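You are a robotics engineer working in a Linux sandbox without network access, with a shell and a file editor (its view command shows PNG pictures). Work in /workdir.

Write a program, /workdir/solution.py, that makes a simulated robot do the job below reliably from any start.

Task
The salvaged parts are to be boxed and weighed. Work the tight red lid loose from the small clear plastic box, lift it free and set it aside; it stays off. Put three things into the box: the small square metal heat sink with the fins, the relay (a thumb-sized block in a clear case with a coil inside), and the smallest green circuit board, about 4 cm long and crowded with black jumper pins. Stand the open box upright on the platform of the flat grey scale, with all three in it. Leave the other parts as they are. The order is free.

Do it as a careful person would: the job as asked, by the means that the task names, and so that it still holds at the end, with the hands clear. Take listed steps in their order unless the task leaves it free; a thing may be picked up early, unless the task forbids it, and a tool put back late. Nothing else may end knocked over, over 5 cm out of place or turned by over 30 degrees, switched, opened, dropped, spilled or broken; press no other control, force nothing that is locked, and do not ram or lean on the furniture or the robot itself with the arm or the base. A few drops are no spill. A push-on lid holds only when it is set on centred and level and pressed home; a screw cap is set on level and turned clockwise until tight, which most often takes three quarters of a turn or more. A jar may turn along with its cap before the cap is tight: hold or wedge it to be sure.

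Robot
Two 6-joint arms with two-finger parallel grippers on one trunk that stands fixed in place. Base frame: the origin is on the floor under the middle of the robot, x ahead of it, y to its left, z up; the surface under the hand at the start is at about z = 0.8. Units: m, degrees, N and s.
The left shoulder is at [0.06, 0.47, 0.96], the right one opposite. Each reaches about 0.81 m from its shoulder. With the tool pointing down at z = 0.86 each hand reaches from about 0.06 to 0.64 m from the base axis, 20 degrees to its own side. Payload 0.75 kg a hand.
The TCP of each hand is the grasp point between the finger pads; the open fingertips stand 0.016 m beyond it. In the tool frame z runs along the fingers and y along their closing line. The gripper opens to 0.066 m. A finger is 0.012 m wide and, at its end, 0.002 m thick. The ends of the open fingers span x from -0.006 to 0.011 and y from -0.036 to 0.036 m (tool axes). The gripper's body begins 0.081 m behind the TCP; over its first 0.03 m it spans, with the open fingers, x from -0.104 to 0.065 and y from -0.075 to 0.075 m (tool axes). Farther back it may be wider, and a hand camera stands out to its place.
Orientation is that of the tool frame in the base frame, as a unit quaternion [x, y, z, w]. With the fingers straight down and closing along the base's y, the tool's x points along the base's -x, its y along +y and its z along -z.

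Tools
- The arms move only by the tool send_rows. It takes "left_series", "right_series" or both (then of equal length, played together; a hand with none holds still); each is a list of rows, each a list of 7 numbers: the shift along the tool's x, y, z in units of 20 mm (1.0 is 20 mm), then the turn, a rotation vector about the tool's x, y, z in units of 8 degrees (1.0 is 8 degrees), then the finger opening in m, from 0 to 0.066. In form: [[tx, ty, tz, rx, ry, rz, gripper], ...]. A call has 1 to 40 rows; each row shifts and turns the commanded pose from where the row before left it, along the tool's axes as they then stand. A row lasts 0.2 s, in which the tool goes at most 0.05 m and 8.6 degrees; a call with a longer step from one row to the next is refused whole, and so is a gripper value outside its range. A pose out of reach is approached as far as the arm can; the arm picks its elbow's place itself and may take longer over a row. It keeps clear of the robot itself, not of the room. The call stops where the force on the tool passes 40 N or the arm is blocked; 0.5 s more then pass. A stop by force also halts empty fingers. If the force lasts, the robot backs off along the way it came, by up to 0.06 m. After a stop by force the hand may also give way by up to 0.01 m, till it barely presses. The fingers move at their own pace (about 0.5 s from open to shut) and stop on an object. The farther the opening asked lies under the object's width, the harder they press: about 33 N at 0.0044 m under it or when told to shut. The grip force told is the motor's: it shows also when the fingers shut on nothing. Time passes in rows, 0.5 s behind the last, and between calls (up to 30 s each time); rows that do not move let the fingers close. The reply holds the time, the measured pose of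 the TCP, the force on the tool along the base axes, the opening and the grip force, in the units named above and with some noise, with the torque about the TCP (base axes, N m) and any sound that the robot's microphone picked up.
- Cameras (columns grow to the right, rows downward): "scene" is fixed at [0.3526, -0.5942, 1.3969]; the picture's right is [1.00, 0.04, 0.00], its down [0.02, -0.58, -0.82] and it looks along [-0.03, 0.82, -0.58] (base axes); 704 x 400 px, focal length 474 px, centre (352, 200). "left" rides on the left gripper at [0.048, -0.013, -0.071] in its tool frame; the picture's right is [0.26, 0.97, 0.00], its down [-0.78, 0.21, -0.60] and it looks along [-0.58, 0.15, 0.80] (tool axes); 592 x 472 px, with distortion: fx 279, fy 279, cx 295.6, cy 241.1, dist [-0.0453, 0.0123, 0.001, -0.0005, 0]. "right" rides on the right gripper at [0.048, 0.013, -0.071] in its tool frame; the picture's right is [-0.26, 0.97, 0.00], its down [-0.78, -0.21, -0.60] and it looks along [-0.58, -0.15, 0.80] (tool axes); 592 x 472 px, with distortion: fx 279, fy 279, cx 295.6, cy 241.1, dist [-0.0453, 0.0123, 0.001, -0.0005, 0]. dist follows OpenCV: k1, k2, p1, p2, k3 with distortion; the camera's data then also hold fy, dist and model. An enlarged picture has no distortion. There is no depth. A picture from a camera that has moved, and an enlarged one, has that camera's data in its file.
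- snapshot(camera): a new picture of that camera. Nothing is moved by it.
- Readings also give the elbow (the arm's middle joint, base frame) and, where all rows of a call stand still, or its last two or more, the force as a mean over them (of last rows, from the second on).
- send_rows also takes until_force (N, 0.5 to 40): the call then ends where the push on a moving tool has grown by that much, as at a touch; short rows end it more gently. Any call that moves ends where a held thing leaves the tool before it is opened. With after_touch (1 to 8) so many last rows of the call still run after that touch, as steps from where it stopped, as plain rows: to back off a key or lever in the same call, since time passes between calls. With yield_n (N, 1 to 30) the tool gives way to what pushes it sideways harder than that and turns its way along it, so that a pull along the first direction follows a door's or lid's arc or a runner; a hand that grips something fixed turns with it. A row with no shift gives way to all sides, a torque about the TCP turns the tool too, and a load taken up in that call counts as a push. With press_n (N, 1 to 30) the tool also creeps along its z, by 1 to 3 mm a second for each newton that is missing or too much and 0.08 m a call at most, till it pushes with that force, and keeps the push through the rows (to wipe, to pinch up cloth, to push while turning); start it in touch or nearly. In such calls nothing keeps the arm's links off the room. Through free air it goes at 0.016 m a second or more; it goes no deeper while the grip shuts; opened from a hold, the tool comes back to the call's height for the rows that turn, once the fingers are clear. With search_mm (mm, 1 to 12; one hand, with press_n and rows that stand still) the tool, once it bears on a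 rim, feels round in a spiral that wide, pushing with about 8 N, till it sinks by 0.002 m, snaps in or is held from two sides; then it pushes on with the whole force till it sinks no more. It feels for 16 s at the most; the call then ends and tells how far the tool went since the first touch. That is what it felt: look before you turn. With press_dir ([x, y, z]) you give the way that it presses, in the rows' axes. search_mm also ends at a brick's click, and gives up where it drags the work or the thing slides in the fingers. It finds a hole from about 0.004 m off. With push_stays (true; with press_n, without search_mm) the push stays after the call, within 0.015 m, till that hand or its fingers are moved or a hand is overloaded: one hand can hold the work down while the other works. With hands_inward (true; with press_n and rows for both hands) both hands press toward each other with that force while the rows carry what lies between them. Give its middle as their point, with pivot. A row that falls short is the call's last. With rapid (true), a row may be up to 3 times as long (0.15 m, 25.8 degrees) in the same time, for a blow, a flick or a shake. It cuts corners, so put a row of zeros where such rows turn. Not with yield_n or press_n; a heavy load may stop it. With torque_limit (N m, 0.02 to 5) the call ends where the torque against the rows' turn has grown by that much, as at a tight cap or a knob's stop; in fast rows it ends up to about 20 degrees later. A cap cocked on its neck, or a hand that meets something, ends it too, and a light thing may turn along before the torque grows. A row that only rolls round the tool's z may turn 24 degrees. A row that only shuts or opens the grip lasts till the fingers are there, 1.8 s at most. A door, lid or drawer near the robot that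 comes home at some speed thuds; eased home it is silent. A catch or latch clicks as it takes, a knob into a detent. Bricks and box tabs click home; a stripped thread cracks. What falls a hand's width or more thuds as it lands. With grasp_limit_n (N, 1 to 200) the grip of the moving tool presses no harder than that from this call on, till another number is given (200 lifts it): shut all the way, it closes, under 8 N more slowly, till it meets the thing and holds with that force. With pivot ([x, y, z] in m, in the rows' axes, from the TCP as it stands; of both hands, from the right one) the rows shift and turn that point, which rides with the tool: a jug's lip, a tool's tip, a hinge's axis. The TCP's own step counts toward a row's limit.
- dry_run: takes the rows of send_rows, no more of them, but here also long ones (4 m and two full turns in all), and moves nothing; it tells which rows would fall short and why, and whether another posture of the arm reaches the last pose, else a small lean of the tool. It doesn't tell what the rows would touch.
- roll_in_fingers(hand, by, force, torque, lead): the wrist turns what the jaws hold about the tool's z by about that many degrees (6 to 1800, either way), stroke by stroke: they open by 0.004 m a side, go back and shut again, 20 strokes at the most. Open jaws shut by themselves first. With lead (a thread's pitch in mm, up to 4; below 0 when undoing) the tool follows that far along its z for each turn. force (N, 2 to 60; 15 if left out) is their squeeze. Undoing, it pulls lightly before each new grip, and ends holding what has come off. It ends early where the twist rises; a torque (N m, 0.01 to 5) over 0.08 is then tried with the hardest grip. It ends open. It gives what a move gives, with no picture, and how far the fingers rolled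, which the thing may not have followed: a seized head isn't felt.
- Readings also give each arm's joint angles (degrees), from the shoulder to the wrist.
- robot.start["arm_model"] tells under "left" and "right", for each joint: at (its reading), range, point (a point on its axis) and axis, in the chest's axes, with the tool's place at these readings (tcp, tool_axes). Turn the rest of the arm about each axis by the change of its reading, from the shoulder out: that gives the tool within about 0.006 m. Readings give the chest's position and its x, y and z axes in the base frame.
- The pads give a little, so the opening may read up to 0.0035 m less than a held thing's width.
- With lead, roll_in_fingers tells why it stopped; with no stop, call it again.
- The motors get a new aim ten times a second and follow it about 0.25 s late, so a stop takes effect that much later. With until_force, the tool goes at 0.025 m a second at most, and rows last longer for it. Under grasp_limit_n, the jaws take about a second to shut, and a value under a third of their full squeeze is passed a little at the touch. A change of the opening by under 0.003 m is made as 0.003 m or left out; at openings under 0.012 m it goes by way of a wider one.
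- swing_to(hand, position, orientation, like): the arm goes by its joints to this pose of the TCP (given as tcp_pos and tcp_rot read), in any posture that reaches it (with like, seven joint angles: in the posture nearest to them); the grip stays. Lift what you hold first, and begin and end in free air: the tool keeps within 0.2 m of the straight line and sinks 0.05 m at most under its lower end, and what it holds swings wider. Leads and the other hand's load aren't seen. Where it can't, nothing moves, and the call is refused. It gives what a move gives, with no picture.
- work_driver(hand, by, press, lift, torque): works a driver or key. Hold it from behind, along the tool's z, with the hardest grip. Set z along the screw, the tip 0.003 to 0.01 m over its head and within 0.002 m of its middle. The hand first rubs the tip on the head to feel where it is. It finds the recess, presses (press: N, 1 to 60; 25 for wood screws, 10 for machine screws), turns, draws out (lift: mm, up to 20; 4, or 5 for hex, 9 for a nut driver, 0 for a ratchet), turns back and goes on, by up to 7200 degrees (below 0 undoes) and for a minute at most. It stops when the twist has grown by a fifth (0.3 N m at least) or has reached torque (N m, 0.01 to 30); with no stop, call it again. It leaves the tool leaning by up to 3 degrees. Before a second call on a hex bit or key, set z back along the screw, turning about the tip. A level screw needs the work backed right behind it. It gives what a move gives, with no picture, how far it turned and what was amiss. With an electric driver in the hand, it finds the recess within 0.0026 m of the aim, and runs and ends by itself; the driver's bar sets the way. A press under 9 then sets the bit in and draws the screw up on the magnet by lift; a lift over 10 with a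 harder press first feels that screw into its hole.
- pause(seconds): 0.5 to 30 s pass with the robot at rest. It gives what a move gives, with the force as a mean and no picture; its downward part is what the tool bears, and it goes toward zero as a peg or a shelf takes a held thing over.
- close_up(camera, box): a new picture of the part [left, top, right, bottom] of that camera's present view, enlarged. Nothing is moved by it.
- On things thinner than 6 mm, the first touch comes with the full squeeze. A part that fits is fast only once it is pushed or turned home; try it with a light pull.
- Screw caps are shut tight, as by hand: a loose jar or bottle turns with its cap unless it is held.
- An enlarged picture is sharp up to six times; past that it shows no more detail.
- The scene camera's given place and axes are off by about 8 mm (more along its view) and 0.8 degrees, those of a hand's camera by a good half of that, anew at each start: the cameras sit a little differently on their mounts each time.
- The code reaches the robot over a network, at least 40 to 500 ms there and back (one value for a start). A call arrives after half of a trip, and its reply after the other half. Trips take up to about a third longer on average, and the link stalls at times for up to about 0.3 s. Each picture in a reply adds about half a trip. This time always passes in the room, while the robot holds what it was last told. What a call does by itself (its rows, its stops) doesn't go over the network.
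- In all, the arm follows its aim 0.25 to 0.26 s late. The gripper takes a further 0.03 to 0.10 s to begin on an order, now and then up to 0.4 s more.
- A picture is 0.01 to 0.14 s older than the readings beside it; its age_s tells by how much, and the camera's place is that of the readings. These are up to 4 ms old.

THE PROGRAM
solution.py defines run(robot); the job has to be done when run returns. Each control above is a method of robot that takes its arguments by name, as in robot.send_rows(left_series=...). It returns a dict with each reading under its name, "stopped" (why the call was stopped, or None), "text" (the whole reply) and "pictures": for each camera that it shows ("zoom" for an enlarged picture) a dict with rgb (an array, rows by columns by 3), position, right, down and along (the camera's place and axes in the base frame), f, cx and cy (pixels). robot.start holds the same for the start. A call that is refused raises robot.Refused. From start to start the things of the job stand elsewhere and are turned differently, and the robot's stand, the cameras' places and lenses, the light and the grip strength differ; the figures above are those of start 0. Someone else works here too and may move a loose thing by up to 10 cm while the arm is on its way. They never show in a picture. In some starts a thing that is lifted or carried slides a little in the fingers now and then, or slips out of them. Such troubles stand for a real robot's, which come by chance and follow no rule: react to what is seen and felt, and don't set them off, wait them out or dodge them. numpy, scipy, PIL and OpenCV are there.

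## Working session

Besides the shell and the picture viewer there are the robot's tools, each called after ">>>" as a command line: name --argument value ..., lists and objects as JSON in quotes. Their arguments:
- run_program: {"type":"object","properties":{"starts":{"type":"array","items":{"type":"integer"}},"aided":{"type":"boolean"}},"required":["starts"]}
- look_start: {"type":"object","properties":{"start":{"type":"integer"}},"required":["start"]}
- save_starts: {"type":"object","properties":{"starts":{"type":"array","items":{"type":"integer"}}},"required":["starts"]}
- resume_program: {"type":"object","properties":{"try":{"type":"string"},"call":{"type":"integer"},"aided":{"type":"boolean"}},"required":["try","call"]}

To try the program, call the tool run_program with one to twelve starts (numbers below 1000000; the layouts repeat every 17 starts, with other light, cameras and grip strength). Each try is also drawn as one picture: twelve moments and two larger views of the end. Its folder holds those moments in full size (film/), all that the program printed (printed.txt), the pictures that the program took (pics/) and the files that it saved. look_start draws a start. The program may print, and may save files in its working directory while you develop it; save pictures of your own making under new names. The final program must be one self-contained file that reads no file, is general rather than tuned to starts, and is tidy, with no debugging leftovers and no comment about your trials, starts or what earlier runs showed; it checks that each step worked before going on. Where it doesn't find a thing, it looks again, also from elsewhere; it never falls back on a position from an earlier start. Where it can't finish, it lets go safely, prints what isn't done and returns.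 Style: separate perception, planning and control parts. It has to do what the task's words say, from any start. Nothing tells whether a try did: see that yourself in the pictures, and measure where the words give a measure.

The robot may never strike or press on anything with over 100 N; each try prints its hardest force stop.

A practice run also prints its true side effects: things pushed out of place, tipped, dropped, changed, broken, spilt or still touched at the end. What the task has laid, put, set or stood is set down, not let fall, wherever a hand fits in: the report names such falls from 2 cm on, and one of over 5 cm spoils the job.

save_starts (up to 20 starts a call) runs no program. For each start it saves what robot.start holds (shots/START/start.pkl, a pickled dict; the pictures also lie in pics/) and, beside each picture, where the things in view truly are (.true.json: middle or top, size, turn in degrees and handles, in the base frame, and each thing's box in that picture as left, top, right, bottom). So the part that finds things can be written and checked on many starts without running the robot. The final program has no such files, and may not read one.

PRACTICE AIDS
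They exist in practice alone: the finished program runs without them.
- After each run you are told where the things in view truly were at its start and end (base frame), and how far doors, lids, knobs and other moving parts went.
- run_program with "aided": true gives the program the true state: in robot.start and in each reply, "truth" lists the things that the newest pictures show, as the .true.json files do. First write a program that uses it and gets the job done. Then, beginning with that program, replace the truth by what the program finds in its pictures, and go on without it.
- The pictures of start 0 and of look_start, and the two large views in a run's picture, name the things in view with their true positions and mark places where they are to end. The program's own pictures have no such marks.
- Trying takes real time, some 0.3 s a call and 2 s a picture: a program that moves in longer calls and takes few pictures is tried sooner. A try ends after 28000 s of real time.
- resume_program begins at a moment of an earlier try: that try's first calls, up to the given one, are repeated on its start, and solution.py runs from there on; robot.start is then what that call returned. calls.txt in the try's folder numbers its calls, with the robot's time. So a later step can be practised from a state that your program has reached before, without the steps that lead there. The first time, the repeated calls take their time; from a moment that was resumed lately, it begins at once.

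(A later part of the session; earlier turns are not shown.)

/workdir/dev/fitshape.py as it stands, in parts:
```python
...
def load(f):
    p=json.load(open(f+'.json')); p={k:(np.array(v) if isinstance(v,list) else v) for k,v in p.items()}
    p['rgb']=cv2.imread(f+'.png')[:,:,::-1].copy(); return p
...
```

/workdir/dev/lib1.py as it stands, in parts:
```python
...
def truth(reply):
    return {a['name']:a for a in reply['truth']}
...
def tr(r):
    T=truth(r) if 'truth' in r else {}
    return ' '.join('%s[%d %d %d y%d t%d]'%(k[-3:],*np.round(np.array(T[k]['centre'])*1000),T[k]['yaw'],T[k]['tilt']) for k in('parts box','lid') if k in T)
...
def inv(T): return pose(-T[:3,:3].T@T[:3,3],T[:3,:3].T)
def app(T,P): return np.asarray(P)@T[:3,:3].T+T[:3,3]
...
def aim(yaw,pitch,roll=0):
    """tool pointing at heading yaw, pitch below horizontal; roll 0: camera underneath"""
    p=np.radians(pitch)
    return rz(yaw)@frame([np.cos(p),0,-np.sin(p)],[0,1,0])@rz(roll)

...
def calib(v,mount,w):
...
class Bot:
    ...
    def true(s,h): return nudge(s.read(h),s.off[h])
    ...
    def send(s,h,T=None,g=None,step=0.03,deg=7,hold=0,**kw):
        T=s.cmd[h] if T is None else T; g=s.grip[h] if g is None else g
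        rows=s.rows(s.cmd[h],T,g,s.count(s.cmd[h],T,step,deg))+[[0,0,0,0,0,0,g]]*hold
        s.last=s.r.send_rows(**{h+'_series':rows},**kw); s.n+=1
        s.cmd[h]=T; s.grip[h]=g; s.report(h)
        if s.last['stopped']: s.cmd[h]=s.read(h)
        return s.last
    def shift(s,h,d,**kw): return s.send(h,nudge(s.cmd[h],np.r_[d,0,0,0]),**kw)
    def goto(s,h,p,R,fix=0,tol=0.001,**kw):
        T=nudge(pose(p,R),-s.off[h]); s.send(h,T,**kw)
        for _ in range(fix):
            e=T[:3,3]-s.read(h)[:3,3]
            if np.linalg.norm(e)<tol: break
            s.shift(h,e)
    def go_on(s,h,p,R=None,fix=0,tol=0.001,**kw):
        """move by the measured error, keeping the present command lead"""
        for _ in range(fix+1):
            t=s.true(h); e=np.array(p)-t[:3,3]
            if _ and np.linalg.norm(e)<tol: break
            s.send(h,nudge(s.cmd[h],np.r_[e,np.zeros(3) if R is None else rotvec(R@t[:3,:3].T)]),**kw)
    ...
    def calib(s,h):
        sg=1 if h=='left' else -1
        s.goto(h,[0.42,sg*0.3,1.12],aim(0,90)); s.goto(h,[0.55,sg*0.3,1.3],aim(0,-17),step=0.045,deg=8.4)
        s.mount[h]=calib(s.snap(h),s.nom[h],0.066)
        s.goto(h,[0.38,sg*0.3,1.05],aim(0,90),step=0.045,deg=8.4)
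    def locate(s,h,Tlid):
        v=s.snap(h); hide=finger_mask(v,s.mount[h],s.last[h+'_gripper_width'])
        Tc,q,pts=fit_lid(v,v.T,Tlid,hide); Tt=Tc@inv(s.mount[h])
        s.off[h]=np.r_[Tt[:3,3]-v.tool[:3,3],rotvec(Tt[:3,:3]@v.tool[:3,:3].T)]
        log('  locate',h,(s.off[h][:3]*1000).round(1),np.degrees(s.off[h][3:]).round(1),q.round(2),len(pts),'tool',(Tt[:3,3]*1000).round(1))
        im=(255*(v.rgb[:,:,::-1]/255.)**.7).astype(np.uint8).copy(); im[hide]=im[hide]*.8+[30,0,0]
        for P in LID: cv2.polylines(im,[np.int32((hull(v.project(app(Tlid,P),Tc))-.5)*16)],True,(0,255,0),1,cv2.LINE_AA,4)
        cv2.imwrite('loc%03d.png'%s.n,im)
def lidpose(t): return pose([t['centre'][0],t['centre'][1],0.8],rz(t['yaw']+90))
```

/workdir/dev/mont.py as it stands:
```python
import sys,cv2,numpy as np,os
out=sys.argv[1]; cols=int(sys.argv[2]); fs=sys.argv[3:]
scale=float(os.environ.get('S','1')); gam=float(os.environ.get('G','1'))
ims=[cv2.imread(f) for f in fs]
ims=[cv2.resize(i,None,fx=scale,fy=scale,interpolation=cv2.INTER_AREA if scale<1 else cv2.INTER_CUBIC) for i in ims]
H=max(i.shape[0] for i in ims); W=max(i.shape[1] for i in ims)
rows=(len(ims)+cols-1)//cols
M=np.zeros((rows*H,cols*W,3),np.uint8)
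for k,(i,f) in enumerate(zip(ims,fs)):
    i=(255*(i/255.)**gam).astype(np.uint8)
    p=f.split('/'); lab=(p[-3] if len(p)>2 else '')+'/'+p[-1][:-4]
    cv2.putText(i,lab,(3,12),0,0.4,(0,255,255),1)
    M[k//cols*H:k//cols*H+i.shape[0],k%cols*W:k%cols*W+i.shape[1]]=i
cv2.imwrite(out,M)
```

View /workdir/dev/m1.png

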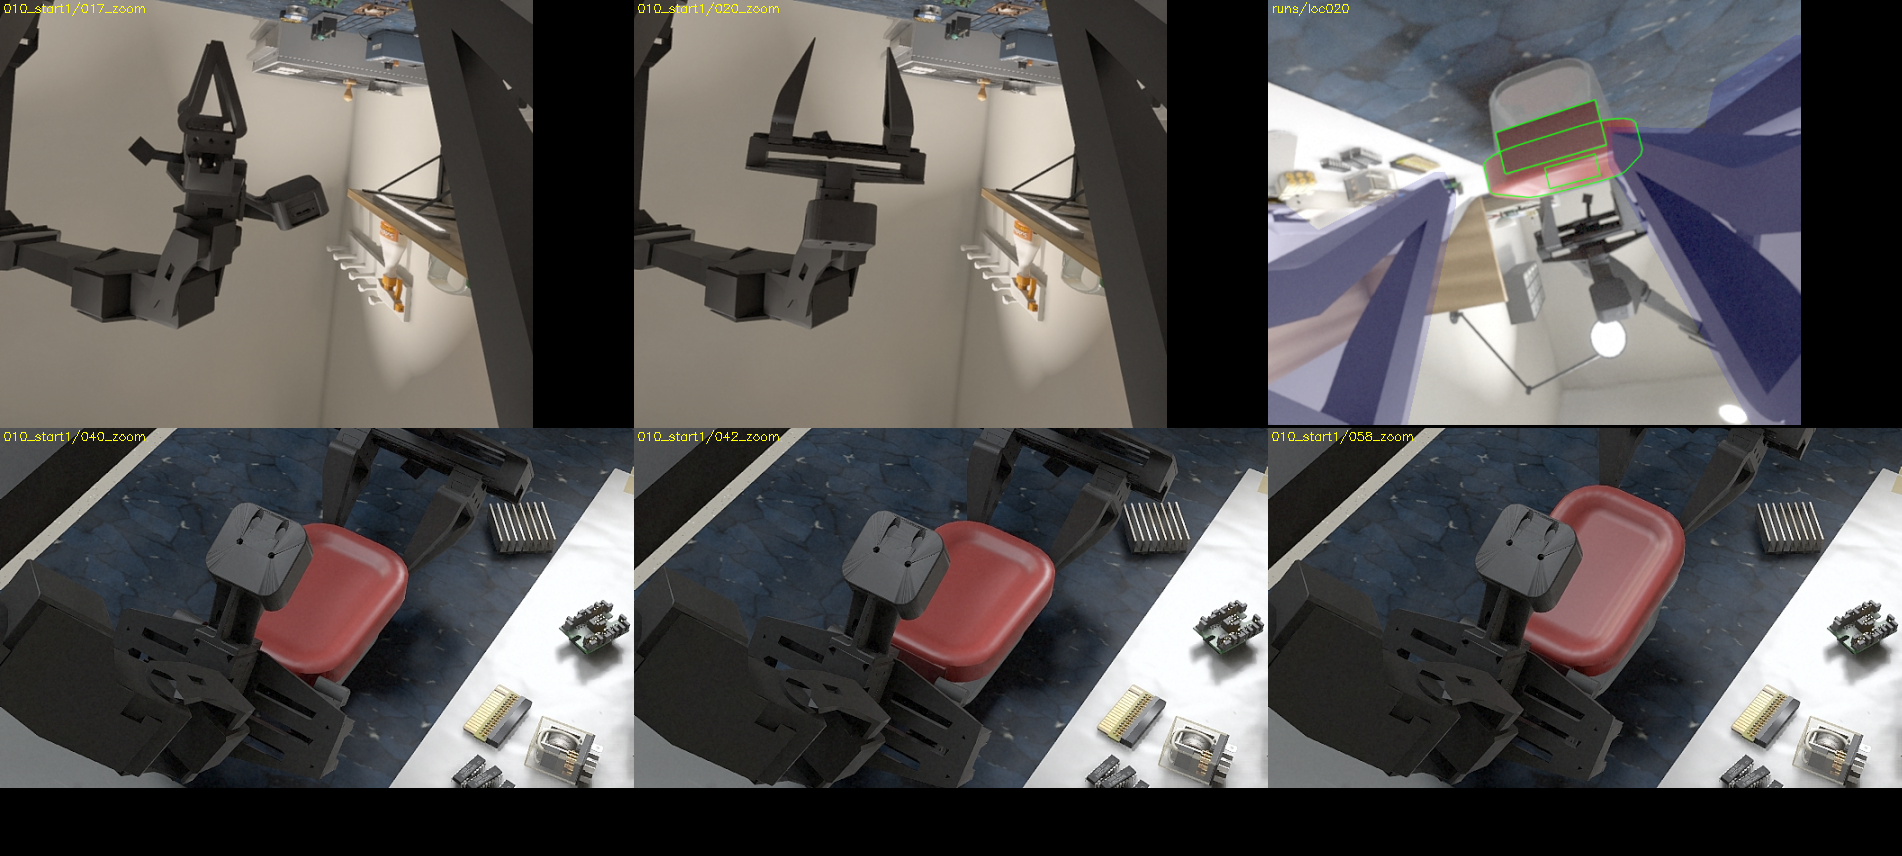

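```bash
cd /workdir; cat > dev/e5.py <<'EOF'
def res(*a):
    with open('res.txt','a') as f: print(*a,file=f)
def heard(r): return ' '.join(l for l in r['text'].split('\n') if l.startswith('heard'))
def run(robot):
    b=Bot(robot); T=truth(robot.start); L=lidpose(T['lid']); c0=L[:3,3].copy()
    b.calib('left'); b.calib('right')
    first=True
    for (g,z,lift) in [(0.0,24,0),(0.056,24,0),(0.03,24,0),(0.0,24,1),(0.056,24,1),(0.056,24,-1)]:
        T=truth(b.last); L=lidpose(T['lid']); yaw=T['lid']['yaw']
        P=lambda *p: app(L,np.array(p)/1000)
        RL=aim(yaw,35); RR=aim(yaw+180,33)
        if first:
            b.goto('left',P(0,130,130),aim(yaw,55)); b.goto('right',P(0,-130,130),aim(yaw+180,55))
            b.goto('left',P(0,105,60),RL); b.goto('right',P(0,-110,55),RR); first=False
        b.locate('left',L); b.go_on('left',P(0,100,48),RL,fix=1); b.locate('left',L)
        b.locate('right',L); b.go_on('right',P(0,-105,50),RR,fix=1); b.locate('right',L)
        b.send('right',g=g,hold=2)
        b.go_on('right',P(0,-85,z),RR,fix=1)
        b.go_on('left',P(0,70,44),RL,fix=1,step=0.01)
        b.send('left',g=0,hold=4)
        y0={0:-68,0.03:-66,0.056:-55}[g]
        b.go_on('right',P(0,y0,z),RR,step=0.01)
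        res((g,z,lift),tr(b.last),b.last['left_gripper_width'])
        cl,cr=b.cmd['left'].copy(),b.cmd['right'].copy()
        for i in range(8):
            b.shift('right',L[:3,1]*0.005,step=0.005); hs=heard(b.last); st=b.last['stopped']
            b.shift('left',-L[:3,1]*0.004+[0,0,0.004*lift],step=0.005); hs+=heard(b.last); st=st or b.last['stopped']
            res('   ',i,'L',(app(inv(L),b.true('left')[:3,3])*1000).round(0),'R',(app(inv(L),b.true('right')[:3,3])*1000).round(0),np.round(b.last['left_wrist_force']),np.round(b.last['right_wrist_force']),tr(b.last),b.last['left_gripper_width'],hs,(st or '')[:20])
            if 'pop' in hs or st: break
        b.send('right',cr); b.send('left',cl)
        b.go_on('right',P(0,-110,55),RR); b.send('right',g=0.066)
        b.send('left',g=0.066,hold=3); hs=heard(b.last)
        b.go_on('left',P(0,110,60),RL)
        res('    end',tr(b.last),hs)
        T=truth(b.last); L=lidpose(T['lid'])
        b.goto('left',P(0,100,120),aim(yaw,55))
        b.goto('left',P(0,0,110),aim(-45,85),g=0.0)
        b.go_on('left',P(0,0,80)); b.shift('left',[0,0,-0.03],step=0.004); res('    press',tr(b.last),heard(b.last))
        b.goto('left',P(0,0,130),aim(-45,85)); b.goto('left',P(0,130,130),aim(yaw,55),g=0.066); b.goto('left',P(0,105,60),RL)
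EOF
cat dev/lib1.py dev/e5.py > solution.py
```

```text
(no output)
```

>>> run_program --starts '[1]' --aided true

```text
start 1: the program ran to its end; ended at 250 s after 228 calls; force stops 8, the hardest at 40 N; side effects: none; picture: runs/011_start1/film.png
truly, at the start (base frame, m): parts box middle [0.42, 0.03, 0.826], turned -90.0 degrees; heat sink middle [0.489, 0.22, 0.807], turned 37.0 degrees; jumper board middle [0.573, 0.151, 0.811], turned -113.0 degrees; clear relay middle [0.598, 0.042, 0.812], turned -83.0 degrees; parts scale pan top [0.398, -0.2, 0.818], turned -90.0 degrees; lid middle [0.42, 0.03, 0.851], turned -90.0 degrees; parts scale middle [0.38, -0.2, 0.809], turned -90.0 degrees; parts scale tare button middle [0.294, -0.255, 0.819], slid to -0.0 (shut 0.0, open 0.002); edge connector adapter middle [0.55, 0.051, 0.804], turned -95.0 degrees; 20-pin memory chip marked 006 middle [0.554, 0.0, 0.805], turned -102.0 degrees; 20-pin memory chip marked 005 middle [0.564, -0.001, 0.805], turned -112.0 degrees; 16-pin memory chip middle [0.578, -0.004, 0.805], turned -98.0 degrees; printer port bracket middle [0.627, 0.128, 0.813], turned -82.0 degrees; tin signal modulator middle [0.578, -0.093, 0.813], turned -98.0 degrees; slot cover middle [0.597, -0.028, 0.805], turned -59.0 degrees; nylon plug middle [0.618, -0.005, 0.808], turned -66.0 degrees
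truly, at the end (base frame, m): parts box middle [0.479, 0.162, 0.826], turned -85.0 degrees; heat sink middle [0.491, 0.243, 0.807], turned 27.0 degrees; jumper board middle [0.573, 0.151, 0.811], turned -113.0 degrees; clear relay middle [0.598, 0.042, 0.812], turned -83.0 degrees; parts scale pan top [0.397, -0.217, 0.818], turned -95.0 degrees; edge connector adapter middle [0.55, 0.051, 0.804], turned -95.0 degrees; 20-pin memory chip marked 006 middle [0.554, 0.0, 0.805], turned -102.0 degrees; 20-pin memory chip marked 005 middle [0.564, -0.001, 0.805], turned -112.0 degrees; 16-pin memory chip middle [0.578, -0.004, 0.805], turned -98.0 degrees; lid middle [0.479, 0.162, 0.851], turned -85.0 degrees; slot cover middle [0.597, -0.028, 0.805], turned -59.0 degrees; nylon plug middle [0.618, -0.005, 0.808], turned -66.0 degrees; small zip bag middle [0.617, -0.048, 0.803], turned -89.0 degrees; tin signal modulator middle [0.578, -0.093, 0.813], turned -98.0 degrees; nylon socket middle [0.623, -0.074, 0.809], turned -88.0 degrees; red wire middle [0.581, -0.117, 0.803]
truly, parts that move: parts scale tare button slides from 0 (shut) to 2 (open) mm: -0 at the start, -0 to -0 on the way, -0 at the end; test socket lid turns from 0 (shut) to 105 (open) degrees: -0 at the start, -0 to -0 on the way, -0 at the end; cell contact slider slides from 0 (shut) to 7 (open) mm: 0 at the start, 0 to 0 on the way, 0 at the end
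```

```bash
cd /workdir; cat runs/011_start1/res.txt; grep -n "locate\|heard" runs/011_start1/log.txt | cut -c1-110 | head -20
```

```text
(0.0, 24, 0) box[421 30 826 y-90 t0] lid[421 30 852 y-90 t0] 0.049
    0 L [ 2. 69. 45.] R [  9. -72.  33.] [-8. 10.  3.] [ -9. -12.   4.] box[421 30 827 y-90 t0] lid[421 30 852 y-90 t0] 0.049  
    1 L [ 5. 70. 45.] R [ 13. -71.  33.] [-13.  16.   4.] [-12. -18.   6.] box[425 30 827 y-89 t0] lid[425 31 852 y-89 t0] 0.049  
    2 L [ 7. 70. 45.] R [ 17. -71.  33.] [-15.  23.   7.] [-13. -24.   6.] box[428 31 826 y-89 t0] lid[428 31 852 y-89 t0] 0.049  
    3 L [10. 70. 45.] R [ 21. -70.  32.] [-18.  28.   8.] [-15. -29.   7.] box[432 32 826 y-89 t0] lid[432 32 851 y-89 t0] 0.049  
    4 L [12. 69. 44.] R [ 25. -69.  32.] [-18.  32.   9.] [-13. -31.   7.] box[434 33 826 y-88 t0] lid[434 33 851 y-88 t0] 0.049  
    5 L [13. 69. 44.] R [ 27. -68.  32.] [-7.  7.  2.] [ 2. -1. -0.] box[436 33 826 y-87 t0] lid[436 33 851 y-87 t0] 0.049  stopped in row 1 (ri
    end box[435 44 826 y-87 t0] lid[435 44 851 y-87 t0] 
    press box[435 43 826 y-87 t0] lid[435 43 851 y-87 t0] 
(0.056, 24, 0) box[437 49 827 y-88 t1] lid[437 49 852 y-88 t1] 0.049
    0 L [ 3. 72. 43.] R [ 10. -68.  32.] [-9. 12.  4.] [ -6. -10.   3.] box[436 48 827 y-88 t1] lid[437 49 852 y-88 t1] 0.049  
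    1 L [ 5. 72. 43.] R [ 13. -68.  32.] [-12.  16.   5.] [-16. -20.   6.] box[439 49 827 y-88 t1] lid[439 49 852 y-88 t1] 0.049  
    2 L [ 9. 71. 43.] R [ 16. -68.  31.] [-15.  21.   7.] [-16. -25.   6.] box[442 49 826 y-88 t0] lid[442 49 851 y-88 t0] 0.049  
    3 L [13. 72. 43.] R [ 20. -67.  30.] [-12.  24.   6.] [-17. -29.   8.] box[446 50 826 y-89 t0] lid[446 50 851 y-89 t0] 0.049  
    4 L [16. 72. 43.] R [ 21. -66.  30.] [-9.  9.  2.] [ 7.  4. -2.] box[448 51 826 y-89 t0] lid[448 51 851 y-89 t0] 0.049  stopped in row 1 (ri
    end box[444 59 826 y-89 t0] lid[444 59 851 y-89 t0] 
    press box[445 58 826 y-90 t0] lid[445 58 851 y-90 t1] 
(0.03, 24, 0) box[445 64 826 y-89 t0] lid[445 64 851 y-89 t0] 0.049
    0 L [ 1. 69. 44.] R [ -1. -68.  20.] [-11.   9.   3.] [-11. -12.   2.] box[445 64 826 y-89 t0] lid[445 64 851 y-89 t0] 0.049  
    1 L [ 3. 68. 44.] R [  3. -66.  22.] [-13.  14.   4.] [-14. -18.   5.] box[448 64 826 y-89 t0] lid[447 63 852 y-89 t0] 0.049 heard: pop 
    end box[447 61 826 y-89 t0] lid[447 61 853 y-89 t0] 
    press box[447 61 826 y-89 t1] lid[448 61 852 y-89 t1] heard: snap
(0.0, 24, 1) box[448 65 826 y-90 t0] lid[448 65 851 y-90 t0] 0.049
    0 L [ 2. 70. 42.] R [  3. -68.  21.] [-12.  12.   3.] [-14. -17.   6.] box[449 66 826 y-89 t0] lid[449 66 851 y-89 t0] 0.049  
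    1 L [ 4. 71. 42.] R [  7. -67.  20.] [-10.  14.   0.] [-15. -22.   5.] box[451 67 826 y-89 t0] lid[451 67 852 y-89 t0] 0.049  
    2 L [ 7. 71. 43.] R [ 11. -66.  20.] [-9. 16. -1.] [-16. -26.   7.] box[454 68 827 y-89 t1] lid[455 68 852 y-89 t1] 0.049  
    3 L [ 8. 71. 43.] R [ 15. -66.  20.] [-6. 21. -2.] [-15. -30.   8.] box[455 68 827 y-88 t1] lid[456 68 852 y-88 t1] 0.049  
    4 L [10. 72. 44.] R [ 21. -65.  20.] [-6. 23. -4.] [-16. -32.   9.] box[459 68 827 y-88 t1] lid[459 68 852 y-88 t1] 0.049  
    5 L [10. 71. 44.] R [ 23. -66.  20.] [-9.  7. -1.] [ 5.  3. -1.] box[460 68 828 y-87 t2] lid[461 68 853 y-87 t2] 0.049  stopped in row 2 (ri
    end box[462 79 826 y-87 t0] lid[462 79 851 y-87 t0] 
    press box[463 79 827 y-87 t1] lid[463 78 852 y-87 t1] 
(0.056, 24, 1) box[469 103 826 y-87 t0] lid[469 104 852 y-87 t0] 0.049
    0 L [ 3. 69. 45.] R [  3. -54.  24.] [-6.  5.  2.] [-18. -19.   8.] box[469 104 826 y-87 t0] lid[469 104 851 y-87 t0] 0.049  
    1 L [ 6. 71. 45.] R [  6. -52.  23.] [-10.  13.   2.] [-18. -23.   8.] box[471 106 826 y-86 t0] lid[472 106 851 y-86 t0] 0.049  
    2 L [ 7. 71. 45.] R [  8. -52.  22.] [-4.  4. -2.] [-3. -4.  0.] box[473 106 826 y-86 t0] lid[473 106 851 y-86 t0] 0.049  stopped in row 2 (ri
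    end box[473 109 826 y-86 t0] lid[473 109 851 y-86 t0] 
    press box[475 108 828 y-86 t3] lid[477 108 853 y-86 t3] 
(0.056, 24, -1) box[478 137 826 y-86 t0] lid[478 137 851 y-86 t0] 0.049
    0 L [ 3. 69. 43.] R [  3. -54.  24.] [-16.  11.  12.] [-24. -24.   7.] box[478 137 826 y-86 t0] lid[478 137 851 y-86 t0] 0.049  
    1 L [ 4. 69. 43.] R [  5. -54.  23.] [-12.   6.   8.] [ 8.  7. -2.] box[480 138 826 y-86 t0] lid[480 138 851 y-86 t0] 0.049  stopped in row 2 (ri
    end box[478 139 826 y-86 t0] lid[478 139 851 y-86 t0] 
    press box[480 138 828 y-86 t3] lid[482 138 853 y-86 t3] 
13:  locate left [-6.8 -4.3 -0.5] [ 1.6 -2.2 -4.4] [0.28 0.63] 137 tool [416.4 130.  865. ]
16:  locate left [-7.  -5.3  0.1] [ 1.6 -2.2 -4.3] [0.44 1.  ] 144 tool [417.3 130.1 845.6]
17:  locate right [10.7 -7.7  9.8] [ 1.9  2.2 -4.3] [0.46 3.2 ] 126 tool [430.1 -82.8 872.4]
20:  locate right [10.7 -5.6  9.6] [ 1.1  2.6 -4.4] [0.42 1.02] 140 tool [418.8 -71.9 848.5]
53:  locate left [-7.4 -5.6 -0.6] [ 1.7 -2.2 -3.9] [0.25 0.58] 110 tool [439.  170.4 871.6]
56:  locate left [-7.7 -6.3 -0.4] [ 1.  -2.3 -3.9] [0.42 1.03] 144 tool [426.5 145.7 844.8]
57:  locate right [12.2 -4.9 11.8] [-0.5  2.8 -4.1] [0.36 0.96] 117 tool [412.7 -80.  849. ]
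60:  locate right [11.8 -5.9 10.5] [ 1.1  2.4 -3.9] [0.43 1.08] 133 tool [438.5 -59.3 848.8]
91:  locate left [-5.5 -6.7 -0.7] [ 1.9 -1.8 -4.8] [0.29 0.89] 96 tool [462.  205.  876.9]
94:  locate left [-6.8 -6.3 -0.3] [ 1.5 -2.2 -4.4] [0.42 0.99] 142 tool [441.4 165.1 842.1]
95:  locate right [12.  -5.  10.5] [ 1.2  2.7 -3.3] [0.33 0.79] 118 tool [431.4 -63.  847.1]
98:  locate right [10.4 -5.6 10. ] [ 1.8  2.5 -4.3] [0.38 0.91] 132 tool [444.6 -40.  852.8]
109:109 l t120.1 p [446.6 132.3 843.8] e [22.4 49.3 12.4] [ 0.9 -1.1  3.7] F [-13.1, 13.5, 4.1] w 0.049 25.5 q
119:119 l t133.3 p [454.5  57.4 872.7] e [28.3 40.9 37.3] [-0.7 -2.8  3.6] F [5.8, -6.5, 23.6] w 0.0 20.5 q  b
123:  locate left [-6.2 -5.5 -0.7] [ 1.9 -1.7 -4.6] [0.27 0.81] 97 tool [464.7 208.8 880.4]
126:  locate left [-7.2 -5.9 -1. ] [ 0.8 -2.2 -4.2] [0.44 1.01] 142 tool [443.9 165.7 846.6]
127:  locate right [11.1 -4.8 10.4] [ 1.3  2.6 -3.3] [0.3  0.83] 130 tool [442.5 -46.8 846.5]
130:  locate right [10.6 -5.  10.3] [ 1.4  2.5 -3.9] [0.35 1.  ] 130 tool [448.  -38.4 852.3]
163:  locate left [-4.1 -6.3 -0.1] [ 2.1 -1.8 -5.1] [0.24 0.55] 82 tool [480.6 251.5 869.5]
166:  locate left [-5.4 -6.4 -0.2] [ 1.7 -2.  -4.8] [0.42 0.91] 142 tool [460.5 203.8 844.2]
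```

```bash
cd /workdir; cat > dev/e6.py <<'EOF'
def res(*a):
    with open('res.txt','a') as f: print(*a,file=f)
def heard(r): return ' '.join(l[7:] for l in r['text'].split('\n') if l.startswith('heard'))
def rel(r):
    T=truth(r); a,l=T['parts box'],T['lid']
    return 'b%d/t%d l%d/t%d'%(round(a['centre'][2]*1000),a['tilt'],round(l['centre'][2]*1000),l['tilt'])
TR=[(35,y,z,0) for z in (27,30,33,37) for y in (46,50,54)]+[(42,y,z,0) for z in (24,28,32) for y in (48,54)]
def run(robot):
    b=Bot(robot); T=truth(robot.start); L=lidpose(T['lid']); c0=L[:3,3].copy()
    b.calib('left')
    b.goto('right',[0.3,-0.3,1.1],aim(0,90))
    h='left'
    for (pitch,y,z,x) in TR:
        T=truth(b.last); L=lidpose(T['lid']); yaw=T['lid']['yaw']; R=aim(yaw,pitch)
        P=lambda *p: app(L,np.array(p)/1000)
        b.goto(h,P(0,130,130),aim(yaw,55),g=0.066)
        b.goto(h,P(0,100,50),R); b.locate(h,L)
        b.go_on(h,P(x,80,z),R,fix=1)
        b.go_on(h,P(x,y,z),R,fix=1,step=0.01)
        def me(): return (app(inv(lidpose(truth(b.last)['parts box'])),b.true(h)[:3,3])*1000).round().astype(int)
        pre=rel(b.last); p0=me(); hs=heard(b.last)
        b.send(h,g=0.0,hold=5); hs+='|'+heard(b.last); s1=(me(),rel(b.last),b.last['left_gripper_width'],b.last['left_finger_force'])
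        T=truth(b.last); d=c0-np.array(T['lid']['centre']); 
        p=b.true(h)[:3,3]; b.go_on(h,p+[d[0],d[1],0.004],aim(-90,pitch),fix=3,tol=0.002,step=0.005); hs+='|'+heard(b.last); s2=rel(b.last)
        b.send(h,g=0.066,hold=3); hs+='|'+heard(b.last)
        b.go_on(h,P(0,110,z+2),R,step=0.01)
        res((pitch,y,z,x),p0,pre,'->',*s1,'up',s2,'open',rel(b.last),hs)
        b.goto(h,P(0,110,120),aim(yaw,55))
        T=truth(b.last); L=lidpose(T['lid'])
        b.goto(h,P(0,0,110),aim(-45,85),g=0.0); 
        b.go_on(h,P(0,0,80)); b.shift(h,[0,0,-0.028],step=0.004)
        res('                                    press',rel(b.last),heard(b.last),b.last['stopped'] or '')
        b.goto(h,P(0,0,130),aim(-45,85))
EOF
cat dev/lib1.py dev/e6.py > solution.py
```

```text
(no output)
```

>>> run_program --starts '[1]' --aided true

```text
start 1: the program crashed; ended at 429 s after 311 calls; force stops 5, the hardest at 40 N; side effects: none; picture: runs/012_start1/film.png
truly, at the start (base frame, m): parts box middle [0.42, 0.03, 0.826], turned -90.0 degrees; heat sink middle [0.489, 0.22, 0.807], turned 37.0 degrees; jumper board middle [0.573, 0.151, 0.811], turned -113.0 degrees; clear relay middle [0.598, 0.042, 0.812], turned -83.0 degrees; parts scale pan top [0.398, -0.2, 0.818], turned -90.0 degrees; lid middle [0.42, 0.03, 0.851], turned -90.0 degrees; parts scale middle [0.38, -0.2, 0.809], turned -90.0 degrees; parts scale tare button middle [0.294, -0.255, 0.819], slid to -0.0 (shut 0.0, open 0.002); edge connector adapter middle [0.55, 0.051, 0.804], turned -95.0 degrees; 20-pin memory chip marked 006 middle [0.554, 0.0, 0.805], turned -102.0 degrees; 20-pin memory chip marked 005 middle [0.564, -0.001, 0.805], turned -112.0 degrees; 16-pin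 memory chip middle [0.578, -0.004, 0.805], turned -98.0 degrees; printer port bracket middle [0.627, 0.128, 0.813], turned -82.0 degrees; tin signal modulator middle [0.578, -0.093, 0.813], turned -98.0 degrees; slot cover middle [0.597, -0.028, 0.805], turned -59.0 degrees; nylon plug middle [0.618, -0.005, 0.808], turned -66.0 degrees
truly, at the end (base frame, m): parts box middle [0.416, 0.026, 0.826], turned -92.0 degrees; heat sink middle [0.489, 0.221, 0.807], turned 39.0 degrees; jumper board middle [0.573, 0.151, 0.811], turned -113.0 degrees; clear relay middle [0.598, 0.042, 0.812], turned -83.0 degrees; parts scale pan top [0.398, -0.2, 0.818], turned -90.0 degrees; edge connector adapter middle [0.55, 0.051, 0.804], turned -95.0 degrees; 20-pin memory chip marked 005 middle [0.564, -0.001, 0.805], turned -112.0 degrees; 16-pin memory chip middle [0.578, -0.004, 0.805], turned -98.0 degrees; 20-pin memory chip marked 006 middle [0.554, 0.0, 0.805], turned -102.0 degrees; nylon plug middle [0.618, -0.005, 0.808], turned -66.0 degrees; slot cover middle [0.597, -0.028, 0.805], turned -59.0 degrees; printer port bracket middle [0.627, 0.128, 0.813], turned -82.0 degrees; ribbon cable middle [0.669, 0.114, 0.818], its own corners [[0.634, 0.149, 0.807], [0.64, 0.116, 0.806], [0.742, 0.062, 0.804], [0.754, 0.094, 0.805]], 73% lying open; small zip bag middle [0.617, -0.048, 0.803], turned -89.0 degrees; nylon socket middle [0.623, -0.074, 0.809], turned -88.0 degrees; network card middle [0.702, 0.007, 0.811], turned -92.0 degrees
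truly, parts that move: parts scale tare button slides from 0 (shut) to 2 (open) mm: -0 at the start, -0 to -0 on the way, -0 at the end; test socket lid turns from 0 (shut) to 105 (open) degrees: -0 at the start, -0 to -0 on the way, -0 at the end; cell contact slider slides from 0 (shut) to 7 (open) mm: 0 at the start, 0 to 0 on the way, 0 at the end
Traceback (most recent call last):
  File "solution.py", line 236, in run
    res('                                    press',rel(b.last),heard(b.last),b.last['stopped'] or '')
                                                    ~~~^^^^^^^^
  File "solution.py", line 209, in rel
    T=truth(r); a,l=T['parts box'],T['lid']
                                   ~^^^^^^^
KeyError: 'lid'
```

```bash
cd /workdir; paste - - < runs/012_start1/res.txt | tr -s ' '
```

```text
(35, 46, 27, 0) [ 0 47 26] b826/t0 l851/t0 -> [ 2 57 26] b826/t0 l851/t0 0.0439 25.2 up b833/t6 l858/t6 open b826/t0 l851/t0 |||	 press b826/t0 l851/t0 
(35, 50, 27, 0) [ 1 48 27] b826/t0 l851/t0 -> [ 0 57 27] b826/t0 l852/t0 0.0439 25.9 up b826/t0 l868/t15 open b826/t0 l860/t10 |pop||	 press b826/t1 l860/t10 
(35, 54, 27, 0) [ 2 60 29] b826/t0 l860/t10 -> [ 1 59 28] b826/t0 l860/t10 0.0 19.9 up b826/t0 l860/t10 open b826/t0 l860/t10 |||	 press b827/t2 l861/t10 
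(35, 46, 30, 0) [ 2 51 29] b826/t0 l860/t10 -> [ 3 50 30] b826/t0 l860/t10 0.0 20.1 up b826/t0 l860/t10 open b826/t0 l860/t10 |||	 press b827/t1 l870/t23 
(35, 50, 30, 0) [ 7 61 30] b826/t0 l861/t13 -> [ 8 61 30] b826/t0 l861/t13 0.0 18.9 up b826/t0 l861/t13 open b826/t0 l861/t13 |||	 press b826/t0 l861/t13 
(35, 54, 30, 0) [ 8 65 29] b826/t0 l861/t13 -> [ 9 65 29] b826/t0 l861/t13 0.0 17.9 up b826/t0 l861/t13 open b826/t0 l861/t13 |||	 press b826/t0 l861/t13 
(35, 46, 33, 0) [ 8 56 34] b826/t0 l861/t13 -> [ 9 55 34] b826/t0 l861/t13 0.0 19.0 up b826/t0 l861/t13 open b826/t0 l861/t13 |||	 press b826/t0 l861/t13 
(35, 50, 33, 0) [ 8 62 32] b826/t0 l861/t13 -> [ 9 61 32] b826/t0 l861/t13 0.0 19.9 up b826/t0 l861/t13 open b826/t0 l861/t13 |||	 press b826/t0 l861/t13 
(35, 54, 33, 0) [ 9 64 34] b826/t0 l861/t13 -> [ 9 64 34] b826/t0 l861/t13 0.0 20.7 up b826/t0 l861/t13 open b826/t0 l861/t13 |||	 press b826/t0 l861/t13 
(35, 46, 37, 0) [ 9 59 37] b826/t0 l861/t13 -> [ 7 58 29] b826/t0 l861/t13 0.0 20.1 up b826/t0 l861/t13 open b826/t0 l861/t13 |||	 press b826/t0 l861/t13 
(35, 50, 37, 0) [ 8 61 40] b826/t0 l861/t13 -> [ 8 61 37] b826/t0 l861/t13 0.0 20.9 up b826/t0 l861/t13 open b826/t0 l861/t13 |||	 press b826/t0 l861/t13 
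(35, 54, 37, 0) [ 8 65 40] b826/t0 l861/t13 -> [ 8 65 38] b826/t0 l861/t13 0.0 20.6 up b826/t0 l861/t13 open b826/t0 l861/t13 |||	 press b826/t0 l861/t13 
(42, 48, 24, 0) [ 9 66 45] b826/t0 l861/t13 -> [ 7 67 33] b826/t0 l861/t13 0.0 20.1 up b826/t0 l861/t13 open b826/t0 l861/t13 |||	 press b826/t0 l861/t13 
(42, 54, 24, 0) [ 1 95 19] b826/t0 l861/t13 -> [ 0 93 17] b826/t0 l861/t13 0.0 20.6 up b826/t0 l861/t13 open b826/t0 l861/t13 |||	 press b826/t0 l861/t13 
(42, 48, 28, 0) [-24 122 40] b826/t0 l861/t13 -> [-25 122 41] b826/t0 l861/t13 0.0 20.2 up b826/t0 l861/t13 open b826/t0 l861/t13 |||	 press b826/t0 l861/t13 
(42, 54, 28, 0) [ 9 69 38] b826/t0 l861/t13 -> [10 69 45] b826/t0 l861/t13 0.0 20.8 up b826/t0 l861/t13 open b826/t0 l861/t13 |||	 press b826/t0 l861/t13 
(42, 48, 32, 0) [ -3 109 65] b826/t0 l861/t13 -> [ -3 108 67] b826/t0 l861/t13 0.0 19.7 up b826/t0 l861/t13 open b826/t0 l861/t13 |||	
```

```bash
cd /workdir; sed -n 7,50p runs/012_start1/log.txt | cut -c1-190
```

```text
7 l t15.3 p [421.3 127.7 857.1] e [ 1.3 -2.3  7.1] [-0.3 -1.  -0.5] F [2.9, -3.1, 4.7] w 0.066 0.0 q  box[420 30 826 y-90 t0] lid[420 30 851 y-90 t0] 
  locate left [-6.8 -4.7 -0.5] [ 1.5 -2.2 -5. ] [0.31 0.73] 136 tool [414.4 123.8 855.9]
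9 l t16.4 p [418.1 111.5 824.6] e [-0.6 -0.8  4.7] [-0.5 -0.3 -0.1] F [-6.3, 5.1, 5.1] w 0.066 0.0 q  box[420 30 826 y-90 t0] lid[420 30 851 y-90 t0] 
10 l t17.2 p [419.3 110.1 825.3] e [-1.3 -0.7  3.1] [-0.5  0.5  0.2] F [-11.4, 7.4, 4.5] w 0.066 0.0 q  box[420 30 826 y-90 t0] lid[420 30 851 y-90 t0] 
11 l t18.6 p [420.5  77.5 827.3] e [-0.8  0.8  3.4] [-0.3  0.2  0.2] F [-10.6, 8.5, 5.9] w 0.066 0.1 q  box[420 30 826 y-90 t0] lid[420 30 851 y-90 t0] 
12 l t19.3 p [420.5  76.6 826.2] e [-0.4  1.3  2.7] [-0.2 -0.   0.1] F [-9.9, 6.9, 5.7] w 0.066 0.1 q  box[420 30 826 y-90 t0] lid[420 30 851 y-90 t0] 
13 l t21.5 p [420.7  76.3 826. ] e [-0.2  1.   2.5] [-0.1  0.1  0.1] F [-10.4, 6.7, 5.8] w 0.0439 25.2 q  box[420 19 826 y-89 t0] lid[420 19 851 y-89 t0] 
14 l t22.7 p [421.3  82.5 824.9] e [ 0.4 -3.8 -2.6] [-0.1  0.4  0.2] F [12.7, -10.6, -5.4] w 0.0439 24.6 q  box[421 24 831 y-89 t6] lid[421 27 856 y-89 t6] 
15 l t23.7 p [419.   88.4 825. ] e [-1.3 -2.7 -7.6] [0.1 0.9 0.2] F [13.0, -9.5, -8.1] w 0.0437 25.2 q  box[419 30 832 y-89 t6] lid[419 33 857 y-89 t6] 
16 l t24.6 p [419.  90. 825.] e [ -3.    0.  -12.6] [ 0.6  1.2 -0.1] F [10.5, -7.3, -9.0] w 0.0437 24.8 q  box[419 32 831 y-89 t6] lid[419 34 856 y-89 t6] 
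17 l t25.6 p [419.5  89.7 826.3] e [ -4.2   2.4 -16.3] [ 0.8  1.7 -0.1] F [4.5, -3.4, -8.4] w 0.0437 24.7 q  box[420 31 833 y-89 t6] lid[420 34 858 y-89 t6] 
18 l t27.2 p [420.4  88.9 828.9] e [ -3.3   1.6 -13.7] [ 0.6  1.4 -0. ] F [7.0, -3.8, -8.0] w 0.0656 0.1 q  box[420 28 826 y-89 t0] lid[420 28 851 y-89 t0] 
19 l t28.9 p [422.  137.3 832.9] e [-1.3 -1.1 -9.8] [0.3 1.4 0.4] F [11.5, -7.5, -10.1] w 0.0656 0.1 q  box[420 28 826 y-89 t0] lid[420 28 851 y-89 t0] 
20 l t30.1 p [417.8 142.5 905.6] e [ -2.2   2.5 -14.4] [0.3 1.9 0.7] F [-1.7, 0.5, -8.5] w 0.0656 0.1 q  box[420 28 826 y-89 t0] lid[420 28 851 y-89 t0] 
21 l t32.3 p [419.7  29.9 912.9] e [-0.3  1.9  2.9] [-0.5 -0.1 -0. ] F [-18.5, 20.5, -4.3] w 0.0 20.7 q  box[420 28 826 y-89 t0] lid[420 28 851 y-89 t0] 
22 l t33.3 p [423.6  25.4 884.8] e [ 3.3 -0.7  7.8] [-0.7 -0.4  0.2] F [3.9, -4.4, 6.3] w 0.0 20.8 q  box[420 28 826 y-89 t0] lid[420 28 851 y-89 t0] 
23 l t35.4 p [423.9  25.5 872.8] e [ 3.6 -0.6 23.8] [-1.  -0.9  0.2] F [-0.4, 2.7, 18.6] w 0.0 21.0 q  box[420 28 826 y-89 t0] lid[420 28 851 y-89 t0] 
24 l t36.6 p [420.1  29.  916.3] e [  0.1   1.  -13.7] [0.9 0.9 0.1] F [-9.6, 11.5, -6.5] w 0.0 19.9 q  box[420 28 826 y-89 t0] lid[420 28 851 y-89 t0] 
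25 l t38.8 p [419.9 156.1 920.2] e [ 2.2 -1.9 -9.8] [ 0.7  0.7 -0. ] F [14.5, -9.0, -3.6] w 0.066 0.1 q  box[420 28 826 y-89 t0] lid[420 28 851 y-89 t0] 
26 l t40.0 p [421.5 126.4 856.7] e [ 3.2 -1.6  6.7] [-0.1 -0.9 -0.3] F [3.0, -2.7, 5.4] w 0.066 0.0 q  box[420 28 826 y-89 t0] lid[420 28 851 y-89 t0] 
  locate left [-7.4 -5.7  0.1] [ 2.1 -2.3 -3.9] [0.28 0.65] 130 tool [420.4 126.5 856.7]
28 l t41.2 p [413.4 112.1 823.6] e [-2.   2.5  3.3] [-0.1 -0.1  0.1] F [-11.0, 6.9, 6.3] w 0.066 0.2 q  box[420 28 826 y-89 t0] lid[420 28 851 y-89 t0] 
29 l t41.9 p [420.  107.8 827.5] e [-0.6  2.3  3.8] [-0.2  0.1  0.3] F [-11.9, 5.6, 5.1] w 0.066 0.1 q  box[420 28 826 y-89 t0] lid[420 28 851 y-89 t0] 
30 l t43.1 p [417.9  77.8 827.1] e [-1.9  2.1  3.8] [-0.2  0.  -0.1] F [-11.9, 9.2, 5.6] w 0.066 0.1 q  box[420 28 826 y-89 t0] lid[420 28 851 y-89 t0] 
31 l t43.9 p [420.1  76.2 827.5] e [-1.   0.3  4.3] [-0.4  0.1 -0.4] F [-12.3, 8.3, 5.6] w 0.066 0.0 q  box[420 28 826 y-89 t0] lid[420 28 851 y-89 t0] 
32 l t45.9 p [421.2  76.5 827.4] e [0.1 0.6 4.2] [-0.2 -0.1 -0.1] F [-7.1, 3.5, 4.4] w 0.0439 25.9 q  box[422 19 826 y-89 t0] lid[422 20 852 y-89 t0]  heard: pop
33 l t47.0 p [420.8  82.3 826.3] e [ 1.7 -3.6 -0.9] [-0.4  0.2  0.3] F [10.8, -9.2, -4.1] w 0.0439 25.9 q  box[421 25 834 y-90 t9] lid[421 29 860 y-90 t9] 
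34 l t48.0 p [418.2  88.  824.7] e [ 0.7 -2.1 -7.6] [0.1 0.8 0.2] F [12.7, -10.0, -8.0] w 0.0437 25.1 q  box[418 31 838 y-91 t14] lid[418 38 864 y-90 t14] 
35 l t49.0 p [417.   88.5 826.4] e [ -1.5  -0.1 -12.6] [ 0.7  1.2 -0.1] F [13.3, -7.9, -10.4] w 0.0437 25.7 q  box[416 32 826 y-90 t0] lid[417 39 865 y-90 t14] 
36 l t50.0 p [418.   88.  829.3] e [ -2.7   1.4 -14.7] [ 0.9  1.5 -0.1] F [6.2, -5.1, -9.1] w 0.0437 25.8 q  box[417 31 826 y-91 t0] lid[418 38 868 y-90 t15] 
37 l t51.5 p [417.9  88.1 829.9] e [ -2.8   1.5 -14.1] [ 0.9  1.5 -0.2] F [4.2, -2.4, -8.8] w 0.0656 0.0 q  box[417 31 826 y-91 t0] lid[418 38 860 y-90 t10] 
38 l t53.1 p [421.3 135.1 833.3] e [ 0.4 -1.4 -9.9] [ 0.3  1.2 -0.2] F [13.0, -7.3, -10.3] w 0.0656 0.2 q  box[417 31 826 y-91 t0] lid[418 38 860 y-90 t10] 
39 l t54.5 p [417.5 140.8 905.6] e [ -0.6   2.8 -14.4] [0.2 1.9 0.4] F [-2.5, 1.1, -8.6] w 0.0656 0.0 q  box[417 31 826 y-91 t0] lid[418 38 860 y-90 t10] 
40 l t56.6 p [419.4  39.6 911.6] e [1.4 1.6 1.6] [-0.4 -0.2  0.2] F [-16.7, 19.6, -3.5] w 0.0 21.0 q  box[417 31 826 y-91 t0] lid[418 38 860 y-90 t10] 
41 l t57.6 p [418.9  36.4 886.6] e [ 2.2 -0.   8.1] [-0.6 -0.4  0.2] F [3.9, -3.8, 4.9] w 0.0 20.7 q  box[417 31 826 y-91 t0] lid[418 38 860 y-90 t10] 
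42 l t59.8 p [421.   33.9 880.4] e [ 4.3 -2.5 29.9] [-1.9 -1.7  0.3] F [5.3, -5.4, 28.5] w 0.0 20.7 q  box[418 30 826 y-91 t1] lid[420 36 860 y-90 t10] 
43 l t61.0 p [416.7  38.4 919.6] e [ -1.3   0.4 -10.4] [ 0.9  0.8 -0.2] F [-11.1, 12.4, -7.3] w 0.0 20.4 q  box[418 30 826 y-91 t0] lid[418 37 860 y-91 t10] 
44 l t63.2 p [422.5 167.4 920. ] e [  2.2   0.4 -10. ] [0.5 1.  0. ] F [15.5, -8.0, -3.2] w 0.0658 0.0 q  box[418 30 826 y-91 t0] lid[418 37 860 y-91 t10] 
45 l t64.4 p [423.1 136.8 856.5] e [ 3.3 -0.2  6.5] [-0.1 -1.  -0.3] F [3.9, -2.3, 3.9] w 0.0658 0.0 q  box[418 30 826 y-91 t0] lid[418 37 860 y-91 t10] 
  locate left [-16.  -29.   -3.9] [-0.4 -4.4 17.1] [1.13 7.27] 130 tool [414.1 114.2 851.6]
47 l t66.0 p [415.2 116.4 823.5] e [-0.9 -0.8  2.9] [-0.2 -0.   0.2] F [-16.6, 4.4, 4.7] w 0.0658 0.0 q  box[418 30 826 y-91 t0] lid[418 37 860 y-91 t10] 
48 l t66.7 p [418.5 117.3 825. ] e [-1.8 -0.6  0.9] [-0.1  0.6  0.5] F [-16.3, 4.3, 3.7] w 0.0658 0.0 q  box[418 30 826 y-91 t0] lid[418 37 860 y-91 t10] 
49 l t67.9 p [419.9  94.1 828.3] e [-0.9  2.5  2.2] [-0.3  0.1 -0.2] F [-15.4, 8.3, 5.0] w 0.0658 0.1 q  box[418 30 826 y-91 t0] lid[418 37 860 y-91 t10] 
50 l t68.7 p [421.1  90.5 829. ] e [1.2 2.  4.1] [-0.6 -0.1 -0.2] F [-5.7, 2.9, 5.0] w 0.0658 0.1 q  box[418 30 826 y-91 t0] lid[418 37 860 y-91 t10] 
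```

```bash
cd /workdir; G=0.7 python3 dev/mont.py dev/m1.png 2 shots/2/pics/000_scene.png shots/5/pics/000_scene.png shots/7/pics/000_scene.png shots/14/pics/000_scene.png; python3 - <<'EOF'
import json
for s in range(17):
    T={t['name']:t for t in json.load(open(f'shots/{s}/pics/000_scene.true.json'))['things']}
    for c in('left','right'):
        for t in json.load(open(f'shots/{s}/pics/000_{c}.true.json'))['things']: T.setdefault(t['name'],t)
    b=T['lid']['centre']; r=lambda n:(round((T[n]['centre'][0]-b[0])*1000),round((T[n]['centre'][1]-b[1])*1000),T[n]['yaw']) if n in T else None
    print(s,b[:2],r('heat sink'),r('jumper board'),r('clear relay'))
EOF
```

```text
0 [0.42, 0.13] (47, 233, 131.0) (132, 128, 176.0) (178, 12, -83.0)
1 [0.42, 0.03] (69, 190, 37.0) (153, 121, -113.0) (178, 12, -83.0)
2 [0.42, 0.08] (11, 118, 117.0) (133, 120, -88.0) (178, 12, -83.0)
3 [0.42, 0.08] (-69, 160, 150.0) (126, 128, 58.0) (178, 12, -83.0)
4 [0.42, 0.08] (-46, 167, -154.0) (151, 107, -93.0) (178, 12, -83.0)
5 [0.47, 0.08] (-67, 208, -16.0) (113, 125, -70.0) (178, 12, -83.0)
6 [0.42, 0.13] (56, 156, -134.0) (134, 115, 166.0) (178, 12, -83.0)
7 [0.47, 0.08] (17, 240, -131.0) (125, 132, -119.0) (178, 12, -83.0)
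8 [0.42, 0.03] (-85, 189, -47.0) (122, 130, 102.0) (178, 12, -83.0)
9 [0.42, 0.13] (-77, 228, -147.0) (132, 86, 103.0) (178, 12, -83.0)
10 [0.42, 0.08] (-15, 148, 146.0) (137, 112, 10.0) (178, 12, -83.0)
11 [0.47, 0.13] (-26, 232, 55.0) (129, 123, 120.0) (178, 12, -83.0)
12 [0.47, 0.13] (-69, 252, 166.0) (147, 102, -104.0) (178, 12, -83.0)
13 [0.42, 0.08] (1, 243, 51.0) (140, 143, 60.0) (178, 12, -83.0)
14 [0.42, -0.02] (-38, 273, -175.0) (117, 91, -87.0) (178, 12, -83.0)
15 [0.47, 0.08] (-13, 257, -13.0) (146, 104, 102.0) (178, 12, -83.0)
16 [0.42, 0.08] (-14, 197, -99.0) (135, 117, 22.0) (178, 12, -83.0)
```

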